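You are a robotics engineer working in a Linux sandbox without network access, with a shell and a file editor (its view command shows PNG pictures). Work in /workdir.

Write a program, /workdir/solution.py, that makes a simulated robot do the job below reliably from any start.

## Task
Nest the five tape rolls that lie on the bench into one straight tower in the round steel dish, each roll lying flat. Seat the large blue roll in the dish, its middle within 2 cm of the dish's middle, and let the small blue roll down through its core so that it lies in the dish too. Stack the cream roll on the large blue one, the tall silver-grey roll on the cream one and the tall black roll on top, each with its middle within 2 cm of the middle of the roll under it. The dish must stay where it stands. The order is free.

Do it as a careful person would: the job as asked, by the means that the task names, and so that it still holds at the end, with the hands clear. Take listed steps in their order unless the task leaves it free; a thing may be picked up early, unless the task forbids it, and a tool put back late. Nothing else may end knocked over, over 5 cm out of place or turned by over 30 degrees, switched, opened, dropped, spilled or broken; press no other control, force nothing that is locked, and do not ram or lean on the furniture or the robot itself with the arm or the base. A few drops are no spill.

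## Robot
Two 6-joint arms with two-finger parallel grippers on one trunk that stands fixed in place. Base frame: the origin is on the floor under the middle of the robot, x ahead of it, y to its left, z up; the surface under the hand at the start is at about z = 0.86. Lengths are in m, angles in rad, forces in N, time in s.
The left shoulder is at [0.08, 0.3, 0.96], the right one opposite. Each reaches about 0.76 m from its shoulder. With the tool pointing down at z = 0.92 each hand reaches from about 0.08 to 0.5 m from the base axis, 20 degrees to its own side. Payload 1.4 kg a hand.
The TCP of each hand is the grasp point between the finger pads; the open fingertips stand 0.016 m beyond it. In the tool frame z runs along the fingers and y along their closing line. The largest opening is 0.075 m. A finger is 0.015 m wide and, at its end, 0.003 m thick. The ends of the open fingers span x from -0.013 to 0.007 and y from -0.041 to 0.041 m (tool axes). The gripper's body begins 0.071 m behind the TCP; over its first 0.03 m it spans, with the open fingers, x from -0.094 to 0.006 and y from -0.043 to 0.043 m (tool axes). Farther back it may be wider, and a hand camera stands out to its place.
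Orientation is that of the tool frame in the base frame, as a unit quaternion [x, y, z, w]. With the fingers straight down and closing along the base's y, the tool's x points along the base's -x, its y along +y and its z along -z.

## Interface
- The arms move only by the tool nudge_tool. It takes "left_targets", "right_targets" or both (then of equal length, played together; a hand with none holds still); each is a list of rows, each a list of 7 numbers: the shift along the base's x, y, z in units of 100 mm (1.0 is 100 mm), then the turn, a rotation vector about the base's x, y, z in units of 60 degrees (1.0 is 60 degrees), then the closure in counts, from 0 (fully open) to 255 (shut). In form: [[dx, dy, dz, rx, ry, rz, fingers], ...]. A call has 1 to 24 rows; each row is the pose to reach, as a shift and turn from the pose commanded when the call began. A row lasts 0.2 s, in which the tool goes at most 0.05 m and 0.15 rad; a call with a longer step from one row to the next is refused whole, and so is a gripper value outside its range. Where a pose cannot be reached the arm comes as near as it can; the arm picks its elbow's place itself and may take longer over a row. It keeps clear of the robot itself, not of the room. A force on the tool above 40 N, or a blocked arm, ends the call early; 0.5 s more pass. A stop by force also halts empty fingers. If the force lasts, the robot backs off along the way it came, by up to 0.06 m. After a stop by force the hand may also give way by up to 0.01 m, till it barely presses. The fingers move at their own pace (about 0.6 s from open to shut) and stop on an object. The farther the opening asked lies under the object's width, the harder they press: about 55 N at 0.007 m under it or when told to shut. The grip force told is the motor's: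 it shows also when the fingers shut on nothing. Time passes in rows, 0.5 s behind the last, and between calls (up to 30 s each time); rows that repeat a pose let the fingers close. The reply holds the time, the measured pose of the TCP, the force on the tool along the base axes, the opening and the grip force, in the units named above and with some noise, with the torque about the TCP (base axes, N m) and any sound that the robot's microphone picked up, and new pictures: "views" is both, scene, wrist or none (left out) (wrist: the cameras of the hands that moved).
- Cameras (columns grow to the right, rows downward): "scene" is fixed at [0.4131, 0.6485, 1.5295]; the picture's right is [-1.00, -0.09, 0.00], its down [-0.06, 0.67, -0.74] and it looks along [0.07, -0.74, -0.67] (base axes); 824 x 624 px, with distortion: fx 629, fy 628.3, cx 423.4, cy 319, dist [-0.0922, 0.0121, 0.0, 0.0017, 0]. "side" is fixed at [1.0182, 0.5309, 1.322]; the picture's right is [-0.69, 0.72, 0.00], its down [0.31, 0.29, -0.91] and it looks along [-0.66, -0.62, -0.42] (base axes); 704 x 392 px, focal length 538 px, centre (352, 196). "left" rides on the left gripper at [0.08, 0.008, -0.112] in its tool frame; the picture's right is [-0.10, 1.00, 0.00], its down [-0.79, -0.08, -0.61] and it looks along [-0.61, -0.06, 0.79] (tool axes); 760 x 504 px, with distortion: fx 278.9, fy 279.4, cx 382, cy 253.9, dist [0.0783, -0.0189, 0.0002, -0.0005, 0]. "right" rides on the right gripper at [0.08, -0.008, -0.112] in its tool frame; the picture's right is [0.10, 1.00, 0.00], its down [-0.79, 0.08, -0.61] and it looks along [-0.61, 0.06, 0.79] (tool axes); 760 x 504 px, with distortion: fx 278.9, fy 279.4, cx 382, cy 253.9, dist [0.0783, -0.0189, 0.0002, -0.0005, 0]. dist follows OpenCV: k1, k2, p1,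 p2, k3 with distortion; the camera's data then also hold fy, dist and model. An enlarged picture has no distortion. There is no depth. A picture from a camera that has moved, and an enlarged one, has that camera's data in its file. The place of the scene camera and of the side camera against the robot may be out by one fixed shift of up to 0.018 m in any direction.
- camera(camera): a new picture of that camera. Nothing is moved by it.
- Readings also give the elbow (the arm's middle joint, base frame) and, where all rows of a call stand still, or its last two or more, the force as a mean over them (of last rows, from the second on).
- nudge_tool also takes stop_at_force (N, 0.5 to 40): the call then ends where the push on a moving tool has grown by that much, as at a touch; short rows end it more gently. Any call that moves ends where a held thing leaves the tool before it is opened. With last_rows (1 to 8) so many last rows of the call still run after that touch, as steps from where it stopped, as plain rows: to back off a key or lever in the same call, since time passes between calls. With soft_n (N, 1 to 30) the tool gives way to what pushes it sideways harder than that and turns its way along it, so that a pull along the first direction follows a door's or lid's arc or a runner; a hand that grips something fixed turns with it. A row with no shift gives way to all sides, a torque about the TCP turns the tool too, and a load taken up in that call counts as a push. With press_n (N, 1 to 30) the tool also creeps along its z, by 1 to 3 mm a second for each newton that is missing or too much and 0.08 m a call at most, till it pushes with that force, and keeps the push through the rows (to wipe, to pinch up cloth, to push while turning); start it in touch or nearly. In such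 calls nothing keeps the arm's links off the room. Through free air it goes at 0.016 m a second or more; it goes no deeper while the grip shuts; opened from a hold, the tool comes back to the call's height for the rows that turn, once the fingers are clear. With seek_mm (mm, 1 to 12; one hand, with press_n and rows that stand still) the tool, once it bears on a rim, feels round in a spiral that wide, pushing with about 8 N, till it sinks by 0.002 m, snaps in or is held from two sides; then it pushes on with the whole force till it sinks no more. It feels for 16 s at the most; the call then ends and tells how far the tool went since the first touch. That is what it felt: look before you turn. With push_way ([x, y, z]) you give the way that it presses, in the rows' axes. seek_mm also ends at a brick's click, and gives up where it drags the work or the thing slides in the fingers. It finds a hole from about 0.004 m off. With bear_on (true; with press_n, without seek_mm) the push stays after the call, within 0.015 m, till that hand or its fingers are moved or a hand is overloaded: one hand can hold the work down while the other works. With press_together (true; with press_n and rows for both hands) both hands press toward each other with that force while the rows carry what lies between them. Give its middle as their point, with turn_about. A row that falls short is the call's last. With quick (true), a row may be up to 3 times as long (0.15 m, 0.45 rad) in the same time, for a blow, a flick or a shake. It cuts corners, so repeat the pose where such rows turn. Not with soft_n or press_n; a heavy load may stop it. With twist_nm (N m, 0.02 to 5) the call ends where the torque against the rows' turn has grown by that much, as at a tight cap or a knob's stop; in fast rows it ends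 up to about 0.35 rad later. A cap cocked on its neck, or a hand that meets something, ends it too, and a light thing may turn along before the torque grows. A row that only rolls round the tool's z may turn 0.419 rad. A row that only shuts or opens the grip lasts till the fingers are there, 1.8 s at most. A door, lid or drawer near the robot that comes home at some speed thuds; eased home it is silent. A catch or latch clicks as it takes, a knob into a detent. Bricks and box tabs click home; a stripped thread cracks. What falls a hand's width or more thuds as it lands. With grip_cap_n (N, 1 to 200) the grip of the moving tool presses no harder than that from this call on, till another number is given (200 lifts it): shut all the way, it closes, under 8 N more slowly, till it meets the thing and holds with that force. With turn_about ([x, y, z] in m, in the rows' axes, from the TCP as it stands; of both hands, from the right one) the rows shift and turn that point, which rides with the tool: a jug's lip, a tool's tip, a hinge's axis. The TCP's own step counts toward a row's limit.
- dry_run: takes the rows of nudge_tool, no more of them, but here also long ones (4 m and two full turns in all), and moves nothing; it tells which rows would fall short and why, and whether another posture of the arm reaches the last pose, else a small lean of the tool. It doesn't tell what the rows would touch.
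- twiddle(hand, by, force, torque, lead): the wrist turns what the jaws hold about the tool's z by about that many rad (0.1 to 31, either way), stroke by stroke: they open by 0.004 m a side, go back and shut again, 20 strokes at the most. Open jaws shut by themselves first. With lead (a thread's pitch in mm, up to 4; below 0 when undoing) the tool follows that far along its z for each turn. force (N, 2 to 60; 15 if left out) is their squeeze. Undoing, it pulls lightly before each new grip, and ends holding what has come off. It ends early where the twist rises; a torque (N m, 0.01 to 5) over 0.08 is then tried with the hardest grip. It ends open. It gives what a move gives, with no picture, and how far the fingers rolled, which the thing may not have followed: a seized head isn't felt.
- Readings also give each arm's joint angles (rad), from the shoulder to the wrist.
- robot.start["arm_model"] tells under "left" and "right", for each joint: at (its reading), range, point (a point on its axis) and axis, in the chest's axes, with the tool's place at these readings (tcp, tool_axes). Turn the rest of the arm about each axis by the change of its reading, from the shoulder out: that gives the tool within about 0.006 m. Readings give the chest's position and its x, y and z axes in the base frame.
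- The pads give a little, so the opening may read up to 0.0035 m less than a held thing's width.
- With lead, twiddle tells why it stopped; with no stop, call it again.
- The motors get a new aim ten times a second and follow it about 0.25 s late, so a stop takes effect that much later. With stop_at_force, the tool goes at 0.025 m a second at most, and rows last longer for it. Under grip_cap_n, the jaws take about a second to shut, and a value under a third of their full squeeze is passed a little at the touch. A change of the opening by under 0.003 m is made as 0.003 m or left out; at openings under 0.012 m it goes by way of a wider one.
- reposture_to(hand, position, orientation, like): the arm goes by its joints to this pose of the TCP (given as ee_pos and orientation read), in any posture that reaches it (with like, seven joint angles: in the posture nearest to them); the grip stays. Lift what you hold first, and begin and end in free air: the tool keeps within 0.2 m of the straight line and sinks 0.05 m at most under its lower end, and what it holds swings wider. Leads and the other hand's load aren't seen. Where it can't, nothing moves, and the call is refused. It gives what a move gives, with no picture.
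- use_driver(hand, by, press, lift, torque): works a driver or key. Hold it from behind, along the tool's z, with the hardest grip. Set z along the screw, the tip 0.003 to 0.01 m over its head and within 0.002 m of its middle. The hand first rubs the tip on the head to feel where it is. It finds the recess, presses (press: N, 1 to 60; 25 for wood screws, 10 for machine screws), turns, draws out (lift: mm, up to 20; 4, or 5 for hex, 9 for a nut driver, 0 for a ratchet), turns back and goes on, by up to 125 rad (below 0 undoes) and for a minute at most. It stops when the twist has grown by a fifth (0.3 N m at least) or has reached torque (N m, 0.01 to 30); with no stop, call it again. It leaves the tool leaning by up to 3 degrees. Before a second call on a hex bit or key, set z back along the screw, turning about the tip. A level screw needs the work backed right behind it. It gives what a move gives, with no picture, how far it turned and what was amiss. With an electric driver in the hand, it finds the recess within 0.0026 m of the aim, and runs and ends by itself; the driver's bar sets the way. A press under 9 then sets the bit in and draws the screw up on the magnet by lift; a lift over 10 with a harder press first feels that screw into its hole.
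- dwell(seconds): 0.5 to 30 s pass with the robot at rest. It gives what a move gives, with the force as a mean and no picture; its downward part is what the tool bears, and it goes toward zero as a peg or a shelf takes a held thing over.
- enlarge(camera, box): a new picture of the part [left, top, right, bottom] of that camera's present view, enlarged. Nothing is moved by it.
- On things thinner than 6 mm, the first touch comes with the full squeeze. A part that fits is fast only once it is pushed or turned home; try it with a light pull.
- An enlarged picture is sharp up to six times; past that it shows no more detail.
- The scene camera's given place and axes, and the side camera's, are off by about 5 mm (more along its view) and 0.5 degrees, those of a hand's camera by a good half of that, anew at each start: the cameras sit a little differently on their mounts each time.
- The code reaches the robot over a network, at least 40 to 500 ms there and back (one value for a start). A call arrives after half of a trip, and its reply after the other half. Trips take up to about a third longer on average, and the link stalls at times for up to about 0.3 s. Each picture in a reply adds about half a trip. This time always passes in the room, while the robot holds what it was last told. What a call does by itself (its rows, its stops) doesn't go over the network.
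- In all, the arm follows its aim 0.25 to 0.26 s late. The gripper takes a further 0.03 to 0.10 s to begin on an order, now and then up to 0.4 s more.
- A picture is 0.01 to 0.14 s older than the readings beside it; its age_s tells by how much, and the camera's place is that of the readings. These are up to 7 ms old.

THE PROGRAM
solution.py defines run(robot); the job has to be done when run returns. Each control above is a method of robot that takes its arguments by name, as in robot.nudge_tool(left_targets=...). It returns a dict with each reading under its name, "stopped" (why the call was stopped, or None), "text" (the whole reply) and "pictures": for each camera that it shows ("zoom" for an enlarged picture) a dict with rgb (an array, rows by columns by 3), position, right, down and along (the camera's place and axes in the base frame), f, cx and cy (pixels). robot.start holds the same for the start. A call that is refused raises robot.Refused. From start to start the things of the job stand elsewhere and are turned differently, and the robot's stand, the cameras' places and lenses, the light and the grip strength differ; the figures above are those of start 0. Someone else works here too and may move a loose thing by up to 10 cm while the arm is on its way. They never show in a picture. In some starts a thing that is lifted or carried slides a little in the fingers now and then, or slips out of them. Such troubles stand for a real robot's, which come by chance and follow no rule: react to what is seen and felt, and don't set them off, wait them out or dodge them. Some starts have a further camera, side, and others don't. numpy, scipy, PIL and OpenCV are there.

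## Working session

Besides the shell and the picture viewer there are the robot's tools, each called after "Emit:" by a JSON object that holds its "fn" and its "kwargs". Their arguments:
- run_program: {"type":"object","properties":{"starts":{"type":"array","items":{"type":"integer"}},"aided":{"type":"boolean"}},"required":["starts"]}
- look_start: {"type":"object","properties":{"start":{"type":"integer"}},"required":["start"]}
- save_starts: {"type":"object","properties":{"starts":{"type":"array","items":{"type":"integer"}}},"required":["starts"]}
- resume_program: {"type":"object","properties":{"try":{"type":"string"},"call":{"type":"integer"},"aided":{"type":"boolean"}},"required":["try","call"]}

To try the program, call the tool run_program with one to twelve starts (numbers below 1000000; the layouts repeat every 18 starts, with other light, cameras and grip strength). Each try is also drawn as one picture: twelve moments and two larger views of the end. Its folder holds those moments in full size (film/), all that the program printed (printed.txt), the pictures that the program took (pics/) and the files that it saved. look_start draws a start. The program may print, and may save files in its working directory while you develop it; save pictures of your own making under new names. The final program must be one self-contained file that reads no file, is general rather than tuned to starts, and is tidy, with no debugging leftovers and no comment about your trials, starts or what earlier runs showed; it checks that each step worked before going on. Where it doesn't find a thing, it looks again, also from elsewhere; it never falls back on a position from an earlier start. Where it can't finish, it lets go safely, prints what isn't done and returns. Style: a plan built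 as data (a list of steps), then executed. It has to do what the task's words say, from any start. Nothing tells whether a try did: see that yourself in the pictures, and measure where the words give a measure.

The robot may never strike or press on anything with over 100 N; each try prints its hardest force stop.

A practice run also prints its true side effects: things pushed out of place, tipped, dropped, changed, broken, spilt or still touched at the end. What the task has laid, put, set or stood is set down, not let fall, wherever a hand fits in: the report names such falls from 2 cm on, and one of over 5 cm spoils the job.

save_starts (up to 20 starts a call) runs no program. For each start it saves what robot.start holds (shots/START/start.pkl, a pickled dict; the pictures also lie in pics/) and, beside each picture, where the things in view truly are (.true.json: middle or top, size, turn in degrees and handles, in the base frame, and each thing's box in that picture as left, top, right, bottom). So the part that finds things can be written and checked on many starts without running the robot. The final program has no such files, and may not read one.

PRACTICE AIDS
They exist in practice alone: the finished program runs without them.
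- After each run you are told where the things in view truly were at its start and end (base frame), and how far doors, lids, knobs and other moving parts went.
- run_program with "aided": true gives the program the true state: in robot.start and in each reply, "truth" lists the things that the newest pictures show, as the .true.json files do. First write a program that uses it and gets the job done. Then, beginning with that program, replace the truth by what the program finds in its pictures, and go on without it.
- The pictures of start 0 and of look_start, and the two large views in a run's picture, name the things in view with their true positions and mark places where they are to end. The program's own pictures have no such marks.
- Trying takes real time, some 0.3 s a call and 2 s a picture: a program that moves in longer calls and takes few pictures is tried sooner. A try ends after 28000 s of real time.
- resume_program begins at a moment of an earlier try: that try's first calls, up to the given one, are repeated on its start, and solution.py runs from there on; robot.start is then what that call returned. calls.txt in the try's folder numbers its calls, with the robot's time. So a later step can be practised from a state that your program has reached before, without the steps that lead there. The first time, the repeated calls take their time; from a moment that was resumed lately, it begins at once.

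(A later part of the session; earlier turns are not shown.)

View /tmp/m.png

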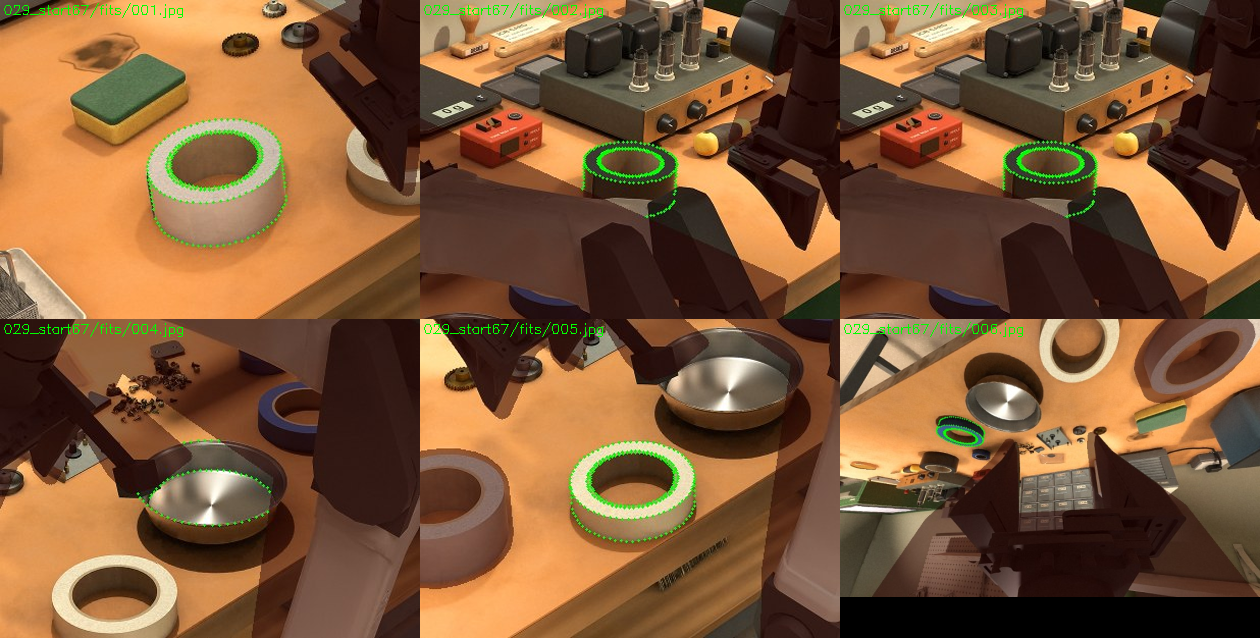

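```bash
cd /workdir && cat dev/build.sh && wc -l dev/p*.py && cat dev/p1_vision.py
```

```text
#!/bin/bash
cd /workdir
if [ "$1" = final ]; then cat dev/p1_vision.py dev/p2_arm.py dev/p3_job.py > solution.py
else cat dev/p1_vision.py dev/p2_arm.py dev/p3_job.py dev/p4_debug.py > solution.py; fi
python3 -c "import ast;ast.parse(open('solution.py').read())"; wc -l solution.py
  492 dev/p1_vision.py
  180 dev/p2_arm.py
  518 dev/p3_job.py
   96 dev/p4_debug.py
   32 dev/p5_fault.py
    6 dev/p6_noside.py
 1324 total
"""Nest five tape rolls into one tower in the steel dish.

Things are found by fitting their known circles to the edges in a picture: first
in the fixed cameras, then from close by in the camera of the working hand.  A
roll is pinched by its wall, with the tool pitched forward as far as the reach
demands, and is steered onto its seat by what the hand camera sees of both.
After each move the bench is surveyed afresh, and the first step of PLAN that
doesn't hold is taken next, so a roll that slipped or was moved is taken again.
"""
from contextlib import suppress
from copy import copy
from dataclasses import dataclass, replace
from functools import cache
from itertools import combinations, product

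import cv2
import numpy as np
from scipy.spatial.transform import Rotation as Rot

UP = np.array([0.0, 0.0, 1.0])
BENCH_Z = 0.86
WORK_AREA = ((0.28, 0.82), (-0.62, 0.62))


# ------------------------------------------------------------------ the things

@dataclass(frozen=True)
class Shape:
    """A roll or the dish.  Colours are ranges relative to the bench's colour."""
    name: str
    radius: float
    height: float
    bore: float             # inner radius, at the bottom
    light: tuple
    warmth: tuple
    core: float = 0.0       # outer radius of a roll's cardboard core
    pinch: float = 0.0      # how deep the fingers take a roll's wall
    sag: float = 0.0        # how much lower the arm hangs with the roll than without
    flare: float = 0.0      # how much the inner radius grows up to the rim
    foot: float = 0.0       # height of the dish's floor over the bench
    sunk: bool = False      # a roll whose side is hidden in the dish, or the dish with its floor hidden

    @property
    def wall(self):
        return self.radius - self.bore


DISH = Shape("dish", 0.075, 0.029, 0.0635, (-1.5, 0.5), (-0.85, -0.45), flare=0.006, foot=0.013)
BLUE = Shape("large blue roll", 0.056, 0.025, 0.038, (-2.0, 0.3), (-2.2, -1.05), 0.041, 0.016)
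SMALL = Shape("small blue roll", 0.031, 0.019, 0.0173, (-2.0, 0.3), (-2.2, -1.05), 0.0204, 0.012)
CREAM = Shape("cream roll", 0.056, 0.025, 0.038, (-0.3, 0.8), (-0.66, -0.45), 0.041, 0.016)
GREY = Shape("silver-grey roll", 0.0575, 0.048, 0.038, (-0.3, 0.8), (-0.85, -0.6), 0.041, 0.023, 0.015)
BLACK = Shape("black roll", 0.0575, 0.048, 0.038, (-2.0, -0.25), (-0.95, -0.5), 0.041, 0.023, 0.015)
THINGS = (DISH, BLUE, SMALL, CREAM, GREY, BLACK)


@dataclass(frozen=True)
class Step:
    """Put a roll on its base, or down inside it onto the dish's floor."""
    roll: Shape
    base: Shape
    inside: bool = False


PLAN = [
    Step(BLUE, DISH, inside=True),
    Step(SMALL, BLUE, inside=True),
    Step(CREAM, BLUE),
    Step(GREY, CREAM),
    Step(BLACK, GREY),
]


class Trouble(Exception):
    """Something didn't go as expected; the step has to be tried afresh."""


# -------------------------------------------------------------------- geometry

def unit(v):
    return v / np.maximum(np.linalg.norm(v, axis=-1, keepdims=True), 1e-9)


def across(v):
    """Length of the level part of a vector."""
    return np.hypot(v[..., 0], v[..., 1])


def turn_onto(a, b):
    """The smallest rotation that takes direction a to direction b."""
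    hinge = np.cross(a, b)
    return Rot.from_rotvec(unit(hinge) * np.arctan2(np.linalg.norm(hinge), a @ b))


def spokes(axes, count):
    """Unit vectors evenly round an axis, or round each of many."""
    axes = axes[..., None, :]
    first = unit(np.cross(axes, [0.6, 0.77, 0.2]))
    angles = np.linspace(0, 2 * np.pi, count, endpoint=False)[:, None]
    return np.cos(angles) * first + np.sin(angles) * np.cross(axes, first)


@dataclass(frozen=True)
class Place:
    """Where a round thing is: the middle of its top, and its axis."""
    top: np.ndarray
    axis: np.ndarray

    @property
    def tilt(self):
        return np.arccos(min(abs(self.axis[2]), 1.0))

    def shifted(self, shift):
        return Place(self.top + shift, self.axis)

    def rims(self, shape):
        """Points round the upper and the lower outer edge."""
        rim = self.top + shape.radius * spokes(self.axis, 24)
        return np.vstack([rim, rim - shape.height * self.axis])


@dataclass(frozen=True)
class Pose:
    """A pose of the tool."""
    position: np.ndarray
    rotation: Rot

    def shifted(self, shift):
        return Pose(self.position + shift, self.rotation)

    def points(self, local):
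        return self.position + self.rotation.apply(local)

    def to_base(self, place):
        return Place(self.points(place.top), self.rotation.apply(place.axis))

    def to_tool(self, place):
        back = self.rotation.inv()
        return Place(back.apply(place.top - self.position), back.apply(place.axis))

    def towards(self, other, share):
        turn = (other.rotation * self.rotation.inv()).as_rotvec()
        return Pose(self.position + share * (other.position - self.position),
                    Rot.from_rotvec(share * turn) * self.rotation)


def pointing(heading, pitch):
    """The tool pitched from straight down toward a heading, its jaws closing level."""
    return Rot.from_euler("ZY", [heading, np.pi - pitch])


def slab(z, xs, ys):
    return [(x, y, z) for x in xs for y in ys]


CAMERA = slab(-0.105, (0.07, 0.088), (-0.02, 0.02)) + slab(-0.125, (0.03, 0.1), (-0.02, 0.02))


def hand_parts(gap):
    """Corners of the convex parts of a hand, in the tool frame."""
    parts = []
    for side in (-1, 1):
        face = side * gap / 2
        tip = slab(0.016, (-0.007, 0.006), (face, face + side * 0.003))
        neck = slab(-0.014, (-0.033, 0.006), (face, face + side * 0.008))
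        root = slab(-0.062, (-0.09, 0.006), (face, face + side * 0.029))
        parts += [tip + neck, neck + root]
    for near, far, xs, half in ((-0.062, -0.1, (-0.094, 0.006), max(0.047, gap / 2 + 0.029)),
                                (-0.1, -0.16, (-0.075, -0.013), 0.032)):
        parts.append(slab(near, xs, (-half, half)) + slab(far, xs, (-half, half)))
    return [np.array(part) for part in parts]


def hand_points(gap):
    """Points all over a hand with its camera and wrist, in the tool frame."""
    shares = np.linspace(0, 1, 5)[:, None, None]
    edges = [(part[:4] + shares * (part[4:] - part[:4])).reshape(-1, 3) for part in hand_parts(gap)]
    wrist = slab(-0.2, (-0.12, -0.01), (-0.04, 0.04)) + slab(-0.27, (-0.08, 0.0), (-0.04, 0.04))
    return np.vstack(edges + [CAMERA, wrist])


def clearances(points, places):
    """How near the points come to the bench and to the wall of each of the things."""
    nearest = [points[:, 2].min() - BENCH_Z]
    for shape, place in places.items():
        height = (points - place.top) @ place.axis
        radius = np.linalg.norm(points - place.top - height[:, None] * place.axis, axis=1)
        inner = shape.bore + shape.flare * np.clip(1 + height / shape.height, 0, 1)
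        beside = np.maximum(inner - radius, radius - shape.radius)
        beyond = np.maximum(height, -height - shape.height - shape.foot)
        nearest.append(np.maximum(beside, beyond).min())
    return np.array(nearest)


# ---------------------------------------------------------------------- vision

RIM, CORE, BORE, WALL, FLOOR = range(5)


class View:
    """A picture with its camera, its tones (light, warmth) and its edges."""
    BINS = 8

    def __init__(self, picture, shrink=1, bench=None):
        self.origin = np.array(picture["position"], float)
        self.axes = np.array([picture[k] for k in ("right", "down", "along")], float)
        self.focal = np.array([picture["f"], picture.get("fy", picture["f"])]) / shrink
        self.centre = np.array([picture["cx"], picture["cy"]]) / shrink - 0.5
        self.dist = np.array(picture.get("dist", np.zeros(5)), float)
        rgb = cv2.resize(picture["rgb"].astype(np.float32), None, fx=1 / shrink, fy=1 / shrink,
                         interpolation=cv2.INTER_AREA)
        red, green, blue = cv2.split(np.log(cv2.GaussianBlur(rgb, (0, 0), 0.7) + 20))
        self.tone = cv2.merge([(red + green + blue) / 3, red - blue])
        self.size = np.array(red.shape[::-1])
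        self.hidden = np.zeros(red.shape, np.uint8)
        self.bench = self.bench_tone() if bench is None else bench
        self.edge_gaps = self.distances_to_edges()

    def bench_tone(self):
        tones = self.tone[::4, ::4].reshape(-1, 2)
        warm = tones[tones[:, 1] > np.percentile(tones[:, 1], 97) - 0.25]
        return np.array([np.percentile(warm[:, 0], 65), np.median(warm[:, 1])])

    def distances_to_edges(self):
        """For each of a few directions, how far a pixel is from an edge that runs that way."""
        dx, dy = (cv2.Sobel(self.tone, cv2.CV_32F, *order) * 125 for order in ((1, 0), (0, 1)))
        by_warmth = np.diff(dx ** 2 + dy ** 2)[..., 0] > 0
        dx, dy = (np.where(by_warmth, d[..., 1], d[..., 0]) for d in (dx, dy))
        edges = cv2.Canny(dx.astype(np.int16), dy.astype(np.int16), 18, 36, L2gradient=True) > 0
        xx, xy, yy = (cv2.GaussianBlur(moment, (0, 0), 3) for moment in (dx * dx, dx * dy, dy * dy))
        edges &= (np.hypot(xx - yy, 2 * xy) > 0.6 * (xx + yy)) | (np.hypot(dx, dy) > 100)    # not grain
        way = np.arctan2(dy, dx) / np.pi * self.BINS + self.BINS / 2
        blanks = [~edges | (np.abs((way - k) % self.BINS - self.BINS / 2) > 0.95) for k in range(self.BINS)]
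        return np.array([cv2.distanceTransform(b.astype(np.uint8), cv2.DIST_L2, 3) for b in blanks])

    def carry(self, old, new):
        """Move the camera as if it rode on a tool that goes from one pose to another."""
        turn = new.rotation * old.rotation.inv()
        self.origin, self.axes = new.position + turn.apply(self.origin - old.position), turn.apply(self.axes)

    def project(self, points):
        local = (points - self.origin) @ self.axes.T
        x, y = np.moveaxis(local[..., :2] / np.maximum(local[..., 2:], 1e-3), -1, 0)
        k1, k2, p1, p2, k3 = self.dist
        r2 = np.minimum(x * x + y * y, 3.0)
        gain = 1 + r2 * (k1 + r2 * (k2 + r2 * k3)) + 2 * (p1 * y + p2 * x)
        return np.stack([x * gain + p2 * r2, y * gain + p1 * r2], -1) * self.focal + self.centre

    def pixels(self, uv):
        """Whole columns and rows, and whether the picture has a clear sight of each."""
        inside = ((uv > 2) & (uv < self.size - 3)).all(-1)
        u, v = np.moveaxis(np.rint(np.clip(uv, 0, self.size - 1)).astype(int), -1, 0)
        return u, v, inside & (self.hidden[v, u] == 0)

    def at_height(self, point, z):
        """The point slid along the line of sight to a height."""
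        return self.origin + (point - self.origin) * (z - self.origin[2]) / (point - self.origin)[2]

    def tones_along(self, uv, ways, steps):
        u, v = np.moveaxis(uv[:, None] + steps[:, None] * ways[:, None], -1, 0).astype(np.float32)
        return cv2.remap(self.tone, u, v, cv2.INTER_LINEAR, borderMode=cv2.BORDER_REPLICATE)

    def without(self, bodies):
        """The view with what lies behind some convex bodies masked out."""
        view = copy(self)
        view.hidden = self.hidden.copy()
        for corners in bodies:
            hull = cv2.convexHull(np.clip(self.project(corners), -3000, 3000).astype(np.int32))
            cv2.fillConvexPoly(view.hidden, hull, 1)
            cv2.polylines(view.hidden, [hull], True, 1, 9)
        return view


@dataclass(frozen=True)
class Outline:
    """Samples of a shape's edges, for each of many places."""
    points: np.ndarray
    pixels: np.ndarray
    normals: np.ndarray     # in the picture
    lengths: np.ndarray     # in the picture, of the piece that a sample stands for
    kinds: np.ndarray
    facing: np.ndarray      # whether the shape itself lets the camera see it

    def __getitem__(self, index):
        return Outline(*(values[index] for values in vars(self).values()))


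def outline(view, shape, tops, axes, count):
    tops, axes = tops[:, None], axes[:, None]
    rise = ((view.origin - tops) * axes).sum(-1, keepdims=True)
    level = view.origin - tops - rise * axes
    away = np.linalg.norm(level, axis=-1, keepdims=True)
    front = unit(level + 1e-9)
    side = np.cross(axes, front)
    near = np.arccos(shape.radius / np.maximum(away, shape.radius))
    full = np.linspace(-np.pi, np.pi, count, endpoint=False)[None, :, None]

    def arc(radius, drop, angles, kind, facing):
        radial = radius * (np.cos(angles) * front + np.sin(angles) * side)
        pitch = np.ptp(angles, axis=1, keepdims=True) / max(angles.shape[1] - 1, 1)
        return tops + radial - drop * axes, np.cross(axes, radial) * pitch, kind, facing

    parts = [arc(shape.radius, 0, full, RIM, (rise > 0.04 * away) | (np.abs(full) < near))]
    if shape.core:
        parts += [arc(r, 0, full, kind, rise > 0.12 * away) for r, kind in ((shape.core, CORE), (shape.bore, BORE))]
    elif not shape.sunk:
        share = shape.height / np.maximum(rise + shape.height, shape.height)
        exits = np.abs((1 - share) * shape.bore * np.exp(1j * full) + share * away)
        parts.append(arc(shape.bore, shape.height, full, FLOOR, exits < shape.bore + shape.flare))
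    if shape.core and not shape.sunk:
        angles = np.linspace(-0.95, 0.95, count // 2)[None, :, None] * near
        parts.append(arc(shape.radius, shape.height, angles, WALL, near > 0.3))
        drops = np.linspace(0.15, 0.85, max(2, round(count * shape.height / 0.4)))[None, :, None] * shape.height
        for sign in (-1, 1):
            points = arc(shape.radius, drops, sign * near, WALL, None)[0]
            parts.append((points, sign * axes * shape.height / drops.size, WALL, near > 0.6))
    points = np.concatenate([p for p, _, _, _ in parts], 1)
    pieces = np.concatenate([np.broadcast_to(t, p.shape) for p, t, _, _ in parts], 1)
    kinds = np.concatenate([np.full(p.shape[:2], k) for p, _, k, _ in parts], 1)
    facing = np.concatenate([np.broadcast_to(f[..., 0], p.shape[:2]) for p, _, _, f in parts], 1)
    pixels = view.project(points)
    along = (view.project(points + 0.01 * pieces) - pixels) / 0.01
    return Outline(points, pixels, unit(along)[..., ::-1] * [-1, 1], across(along), kinds, facing)


def colour_match(view, shape, tops, axes):
    """How much of the top face has the shape's colour; full marks where it isn't in sight."""
    ring = tops[:, None] + spokes(axes, 16) * (max(shape.core, shape.bore) + shape.radius) / 2
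    u, v, shown = view.pixels(view.project(ring))
    shown &= (unit(view.origin - tops) * axes).sum(-1, keepdims=True) > 0.15
    tone = view.tone[v, u] - view.bench
    low, high = np.array([shape.light, shape.warmth]).T
    miss = np.maximum(np.maximum(low - tone, tone - high), 0) / [0.3, 0.12]
    return ((np.exp(-0.5 * (miss ** 2).sum(-1)) * shown).sum(1) + 0.5) / (shown.sum(1) + 0.5)


def rough_match(view, shape, tops, axes, slack):
    """How well each of many places explains the picture, edges counting within slack pixels."""
    scores = []
    for k in range(0, len(tops), 2000):
        some = tops[k:k + 2000], axes[k:k + 2000]
        line = outline(view, shape, *some, 24)
        u, v, clear = view.pixels(line.pixels)
        ways = np.rint(np.arctan2(line.normals[..., 1], line.normals[..., 0]) / np.pi * view.BINS).astype(int)
        shown = line.facing & clear
        hits = np.exp(-0.5 * (view.edge_gaps[ways % view.BINS, v, u] / slack) ** 2) * shown
        edges = hits.sum(1) / (0.7 * shown.sum(1) + 0.3 * line.facing.sum(1) + 2)
        scores.append(edges * (0.5 + colour_match(view, shape, *some)))
    return np.concatenate(scores)


def edge_offsets(view, shape, line, reach):
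    """How far along its normal each outline point is from a fitting edge, and whether there is one."""
    steps = np.arange(-reach - 1, reach + 1.01, 0.5)
    profile = view.tones_along(line.pixels, line.normals, steps)
    light, warmth = np.moveaxis(profile[:, 2:] - profile[:, :-2], -1, 0)
    cooler = np.maximum(-warmth, 0)
    strength = np.select([line.kinds[:, None] == CORE, line.kinds[:, None] == BORE],
                         [np.hypot(np.maximum(-light, 0) * (shape.light[0] < -1), cooler),
                          np.hypot(np.maximum(light, 0), cooler * (light > -0.02))],
                         np.hypot(light, warmth))
    steps, middle = steps[2:-2], strength[:, 1:-1]
    peaks = (middle >= strength[:, :-2]) & (middle > strength[:, 2:]) & (middle > 0.015)
    best = (peaks * middle / (middle + 0.06) * np.exp(-(steps / reach) ** 2)).argmax(1)
    rows = np.arange(len(best))
    a, b, c = (strength[rows, best + k] for k in range(3))
    return steps[best] + 0.25 * (a - c) / np.minimum(a - 2 * b + c, -1e-6), peaks[rows, best]


@dataclass(frozen=True)
class Fit:
    place: Place
    edges: float    # share of the outline in sight that lies on edges
    colour: float
    length: float   # of the outline in sight, in radii

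    @property
    def merit(self):
        return (self.edges - 0.45) * self.length * (0.5 + self.colour) / 1.5

    @property
    def sure(self):
        return self.edges > 0.67 and self.merit > 0.6


def judge(view, shape, place):
    """How well a shape at a place explains the picture: the tone should change across its outline, not along it."""
    line = outline(view, shape, place.top[None], place.axis[None], 96)[0]
    line = line[line.facing & view.pixels(line.pixels)[2]]
    if len(line.pixels) < 20:
        return Fit(place, 0.0, 0.0, 0.0)
    over, along = ((np.diff(view.tones_along(line.pixels, way, np.array([-0.5, 0.5])), axis=1) ** 2).sum((1, 2))
                   for way in (line.normals, line.normals[:, ::-1] * [-1, 1]))
    edges = np.average(over / (over + 8 * along + 0.015 ** 2), weights=line.lengths)
    length = line.lengths.sum() * ((place.top - view.origin) @ view.axes[2]) / view.focal[0] / shape.radius
    return Fit(place, edges, colour_match(view, shape, place.top[None], place.axis[None])[0], length)


def refine(view, shape, start, expected, spread, lean):
    """Pull the outline onto the picture's edges, by robust least squares held near what is expected."""
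    top, axis = start.top, start.axis
    stiffness = 1 / np.r_[spread * np.ones(3), lean, lean] ** 2
    size = shape.radius * view.focal[0] / np.linalg.norm(top - view.origin)
    for reach in np.geomspace(np.clip(size / 12, 4, 10), 1.5, 6):
        line = outline(view, shape, top[None], axis[None], 96)[0]
        line = line[line.facing & view.pixels(line.pixels)[2]]
        if len(line.pixels) < 20:
            break
        offsets, found = edge_offsets(view, shape, line, reach)
        hinges = spokes(axis, 4)[:2]
        motions = list(np.eye(3)) + [np.cross(hinge, line.points - top) for hinge in hinges]
        jacobian = np.stack([((view.project(line.points + 1e-5 * motion) - line.pixels) * line.normals).sum(1) / 1e-5
                             for motion in motions], 1)
        pull = np.r_[expected.top - top, hinges @ np.cross(axis, expected.axis)]
        step = np.zeros(5)
        for scale in reach / np.array([1, 2, 3, 3]):
            weights = 0.15 * found / (scale + (offsets - jacobian @ step) ** 2 / scale) ** 2
            step = np.linalg.solve(jacobian.T @ (jacobian * weights[:, None]) + np.diag(stiffness),
                                   jacobian.T @ (weights * offsets) + stiffness * pull)
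        top, axis = top + step[:3], Rot.from_rotvec(step[3:] @ hinges).apply(axis)
    return judge(view, shape, Place(top, axis))


def leaders(tops, scores, count, apart, share=1):
    """The best-scoring candidates, with no more than share of them close together."""
    chosen = []
    for k in np.argsort(-scores)[:1000]:
        if len(chosen) < count and (np.linalg.norm(tops[chosen] - tops[k], axis=1) < apart).sum() < share:
            chosen.append(k)
    return chosen


def clashes(shape, tops, axes, places):
    """Whether a roll at each of many places would run through one of about its size that is known to be there."""
    clash = np.zeros(len(tops), bool)
    for other, place in places.items():
        if abs(other.radius - shape.radius) < 0.01:
            offsets = tops - axes * shape.height / 2 - place.top + place.axis * other.height / 2
            clash |= ((np.abs(offsets @ place.axis) < (shape.height + other.height) / 2 - 0.016)
                      & (np.linalg.norm(np.cross(offsets, place.axis), axis=1) < shape.radius))
    return clash


def locate(view, shape, expected, spread, lean, taken=None):
    """Search for a shape within spread (m) and lean (rad) of where it is expected, but not in places taken."""
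    def scores(slack):
        return rough_match(view, shape, tops, axes, slack) * ~clashes(shape, tops, axes, taken or {})

    rng = np.random.default_rng(0)
    count = int(np.clip(4e6 * np.max(spread) ** 2 * max(1, 12 * lean), 300, 60000))
    tops = expected.top + rng.uniform(-1, 1, (count, 3)) * spread
    axes = unit(expected.axis + rng.uniform(-1, 1, (count, 3)) * lean)
    distance = np.linalg.norm(expected.top - view.origin)
    pixel = distance / view.focal[0]
    for slack in (6, 4, 2.5):
        best = leaders(tops, scores(slack), 30, 0.4 * shape.radius, 10)
        noise = rng.normal(size=(3, len(best), 40, 3)) * (np.arange(40) > 0)[:, None]
        stride = 0.6 * slack * pixel
        depth = min(stride * distance / shape.radius, np.min(spread) / 2)
        sight = unit(tops[best, None] - view.origin)
        tops = (tops[best, None] + stride * noise[0] + depth * noise[1, ..., :1] * sight).reshape(-1, 3)
        axes = unit(axes[best, None] + min(stride / shape.radius, lean / 3) * noise[2]).reshape(-1, 3)
    best = leaders(tops, scores(1.5), 4, 3 * pixel)
    starts = [expected] + [Place(tops[k], axes[k]) for k in best]
    fits = [refine(view, shape, start, expected, spread, lean) for start in starts]
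    near = [fit for fit in fits if (np.abs(fit.place.top - expected.top) < 1.5 * spread + 0.004).all()]
    return max(near + [Fit(expected, 0.0, 0.0, 0.0)], key=lambda fit: fit.merit)


def scan_bench(view, shape):
    """The likeliest places of a shape that lies flat anywhere on the bench, the best first."""
    x, y = np.meshgrid(*(np.arange(low, high, 0.006) for low, high in WORK_AREA))
    tops = np.column_stack([x.ravel(), y.ravel(), np.full(x.size, BENCH_Z + shape.foot + shape.height)])
    axes = np.tile(UP, (len(tops), 1))
    keep = (colour_match(view, shape, tops, axes) > 0.3) & view.pixels(view.project(tops))[2]
    if not keep.any():
        return []
    tops = tops[keep]
    starts = [Place(tops[k], UP) for k in leaders(tops, rough_match(view, shape, tops, axes[keep], 2), 6, 0.02)]
    return sorted((refine(view, shape, start, start, 0.012, 0.02) for start in starts), key=lambda fit: -fit.merit)


def assign(view, shapes, taken):
    """Share out the likely places on the bench among the shapes, so that none overlaps another or one taken."""
    def merit(fits):
        places = [*taken.items(), *((shape, fit.place) for shape, fit in zip(shapes, fits) if fit)]
        clash = any(across(p.top - q.top) < a.radius + b.radius - 0.02 and b not in taken
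                    for (a, p), (b, q) in combinations(places, 2))
        return -1 if clash else sum(fit.merit - 0.5 for fit in fits if fit)

    best = max(product(*(scan_bench(view, shape)[:3] + [None] for shape in shapes)), key=merit)
    return {shape: fit.place for shape, fit in zip(shapes, best) if fit}
```

```bash
cd /workdir && cat dev/p2_arm.py
```

```text
# -------------------------------------------------------------------- the arms

FULL_GAP = 0.075


class Arm:
    """One arm.  Its pose is the reading, put right by what its camera has seen of things on the map."""

    def __init__(self, robot, name):
        self.robot, self.name = robot, name
        self.twist = Rot.identity()     # from the tool as read to the tool as it is
        self.bias = np.zeros(3)         # from the map to the readings
        self.oriented = False           # whether it has learnt these two
        self.closure = 0
        self.roll = self.hold = None    # what it carries, and where that is in the tool frame
        self.take_readings(robot.start)
        self.aim = self.reading.position[2]     # the height it was last told
        joints = np.array(robot.start["arm_model"][name]["point"]) + robot.start["chest position"]
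        self.base = joints[0] * [1, 1, 0]
        self.shoulder = across(joints[1] - joints[0]), joints[1][2]
        self.rest = Pose(self.base + [0.19, 0, BENCH_Z + 0.11], pointing(0, 0.2))
        self.links = np.linalg.norm(joints[3] - joints[1]), np.linalg.norm(joints[4] - joints[3])

    def take_readings(self, reply):
        self.reading = Pose(np.array(reply[f"{self.name}_ee_pos"]), Rot.from_quat(reply[f"{self.name}_orientation"]))
        self.gap, self.elbow = reply[f"{self.name}_finger_gap"], np.array(reply[f"{self.name}_elbow"])

    @property
    def pose(self):
        return Pose(self.reading.position - self.bias, self.reading.rotation * self.twist)

    @property
    def load(self):
        """The place of the carried roll."""
        return self.pose.to_base(self.hold)

    @property
    def pinching(self):
        return self.gap > 0.005

    @property
    def slump(self):
        """How far the tool may sink on its way, once friction and what it bears on no longer hold it up."""
        return max(self.reading.position[2] - self.aim + 0.012 + (self.roll.sag if self.roll else 0), 0)

    def heading(self, point):
        return np.arctan2(*(point - self.base)[1::-1])

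    def spare_reach(self, pose):
        """How far a pose is within the arm's reach (m); an angle to a joint's end counts a tenth."""
        tool = (pose.rotation * self.twist.inv()).as_matrix()
        wrist = pose.position + self.bias + tool @ [-0.044, 0, -0.1663] - self.base
        ahead = unit(wrist * [1, 1, 0])
        forward, upward = tool[:, 2] @ ahead, tool[2, 2]
        droop = np.pi - np.arctan2(forward, -upward)
        out = across(wrist) - 0.074 * np.sin(droop) - self.shoulder[0]
        up = wrist[2] - 0.074 * np.cos(droop) - self.shoulder[1]
        upper, fore = self.links
        span = np.hypot(out, up)
        bend = np.arccos(np.clip((span ** 2 + fore ** 2 - upper ** 2) / (2 * span * fore), -1, 1))
        flex = droop - np.arctan2(out, up) - bend
        spin = np.arccos(np.clip(tool[:, 0] @ (np.cos(droop) * ahead - np.sin(droop) * UP), -1, 1))
        angles = 1.77 - flex, 1.29 + flex, 2.05 - spin, np.hypot(forward, upward) - 0.2
        return min(upper + fore - span, span - 0.15, 0.1 * min(angles))

    def within_reach(self, pose, margin=0.003):
        """The pose, drawn back toward the shoulder if it is too far off."""
        lift = (self.aim - self.reading.position[2]) * UP
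        back = unit((self.base - pose.position) * [1, 1, 0]) * 0.002
        for _ in range(40):
            here, nearer = (self.spare_reach(pose.shifted(shift)) for shift in (lift, lift + back))
            if here > margin or nearer < here + 0.0002:
                break
            pose = pose.shifted(back)
        return pose

    def follow(self, poses, pace=0.03, look=False):
        """Move through the poses, by pace (m) a row at most; with look, return the hand camera's view."""
        path = [self.pose]
        for pose in poses:
            last = path[-1]
            rows = max(np.linalg.norm(pose.position - last.position) / pace,
                       (pose.rotation * last.rotation.inv()).magnitude() / min(0.12, 6 * pace))
            rows = max(1, int(np.ceil(rows)))
            path += [last.towards(pose, k / rows) for k in range(1, rows + 1)]
        path[-1:] = [path[-2].towards(path[-1], share) for share in (0.6, 0.9, 1, 1)]
        for k in range(0, len(path) - 1, 24):
            start, last_call = path[k], k + 25 >= len(path)
            rows = [[*map(float, (pose.position - start.position) * 10),
                     *map(float, (pose.rotation * start.rotation.inv()).as_rotvec() * 3 / np.pi), self.closure]
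                    for pose in path[k + 1:k + 25]]
            reply = self.robot.nudge_tool(**{f"{self.name}_targets": rows},
                                          views="wrist" if look and last_call else "none")
            self.take_readings(reply)
            self.aim = self.reading.position[2] if reply["stopped"] else self.aim + rows[-1][2] / 10
            if reply["stopped"]:
                raise Trouble(f"the {self.name} arm was stopped: {reply['stopped']}")
            if self.roll and not self.pinching:
                raise Trouble(f"the {self.roll.name} left the fingers")
            if across(self.pose.position - path[k + len(rows)].position) > 0.05:
                raise Trouble(f"the {self.name} arm fell short")
        return self.view(reply["pictures"][self.name]) if look else None

    def move(self, pose, pace=0.012):
        """A short, slow move, as far as the reach allows; returns the hand camera's view."""
        return self.follow([self.within_reach(pose)], pace, look=True)

    def look(self):
        """Let the arm come to rest; returns the hand camera's view."""
        return self.follow([self.pose] * 3, look=True)

    def bed(self):
        """Go on down by little steps till something bears the load."""
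        for _ in range(4):
            before = self.pose
            self.follow([before.shifted(-0.008 * UP)], pace=0.004)
            if before.position[2] - self.pose.position[2] < 0.005:
                break

    def rise(self, height):
        """Go straight up, drawing back only from where the reach ends."""
        start = self.pose
        self.follow([self.within_reach(start.shifted(z * UP)) for z in np.linspace(0, height, 7)[1:]], pace=0.012)

    def set_gap(self, gap):
        self.closure = int(np.clip(round(255 * (1 - gap / FULL_GAP)), 0, 255))
        self.follow([self.pose] * 2)

    def view(self, picture):
        view = View(picture)
        view.carry(self.reading, self.pose)
        return view.without([self.pose.points(part) for part in hand_parts(self.gap)])

    def level_by(self, view, place):
        """Learn the tool's true lean from a thing that lies level; puts the view and the thing's place right."""
        before = self.pose
        self.twist = self.reading.rotation.inv() * turn_onto(place.axis, UP) * before.rotation
        view.carry(before, self.pose)
        return Place(self.pose.to_base(before.to_tool(place)).top, UP)

    def bulk(self):
        """Corners of the convex parts of the whole arm."""
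        wrist = self.pose.points([[-0.044, 0, -0.24], [-0.044, 0, -0.15]])
        joints = [self.base + self.shoulder[1] * UP, self.elbow, *wrist]
        cube = np.array(list(product((-0.04, 0.04), repeat=3)))
        links = [np.vstack([start + cube, end + cube]) for start, end in zip(joints, joints[1:])]
        return links + [self.pose.points(part) for part in hand_parts(self.gap) + [CAMERA]]

    def body(self):
        """Points all over the hand and its load, in the tool frame."""
        points = hand_points(self.gap)
        return np.vstack([points, self.hold.rims(self.roll)]) if self.roll else points


def wall_pinch(roll, pitch, side):
    """Where a roll is in the tool frame when the fingers, at that pitch, pinch its wall squarely."""
    sin, cos = np.sin(pitch), np.cos(pitch)
    depth = min(roll.pinch, 0.62 * roll.bore / np.tan(pitch))
    corner = 0.016 * sin - 0.006 * cos
    back = corner - depth * np.tan(pitch)
    front = corner + 0.012 * cos + max(depth - 0.012 * sin, 0) * max(np.tan(np.radians(42) - pitch), 0)
    inner = np.sqrt(max(roll.bore ** 2 - ((front - back) / 2) ** 2, 0))
    top = np.array([(front + back) / 2, side * (roll.radius + inner) / 2, depth - 0.016 * cos - 0.006 * sin])
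    return Pose(np.zeros(3), pointing(0, pitch)).to_tool(Place(top, UP))


def pose_for(hold, place, heading):
    """The tool's pose, facing a heading, at which what it holds comes to a place."""
    rotation = turn_onto(hold.axis, -UP)
    facing = np.cross(rotation.apply([0, 1, 0]), UP)
    rotation = Rot.from_euler("z", -np.arctan2(facing[1], facing[0])) * rotation
    rotation = turn_onto(UP, place.axis) * pointing(heading, 0) * rotation
    return Pose(place.top - rotation.apply(hold.top), rotation)


def slantwise(pose):
    """The direction between straight up and back along the fingers."""
    return unit(1.5 * UP - pose.rotation.apply(UP))
```

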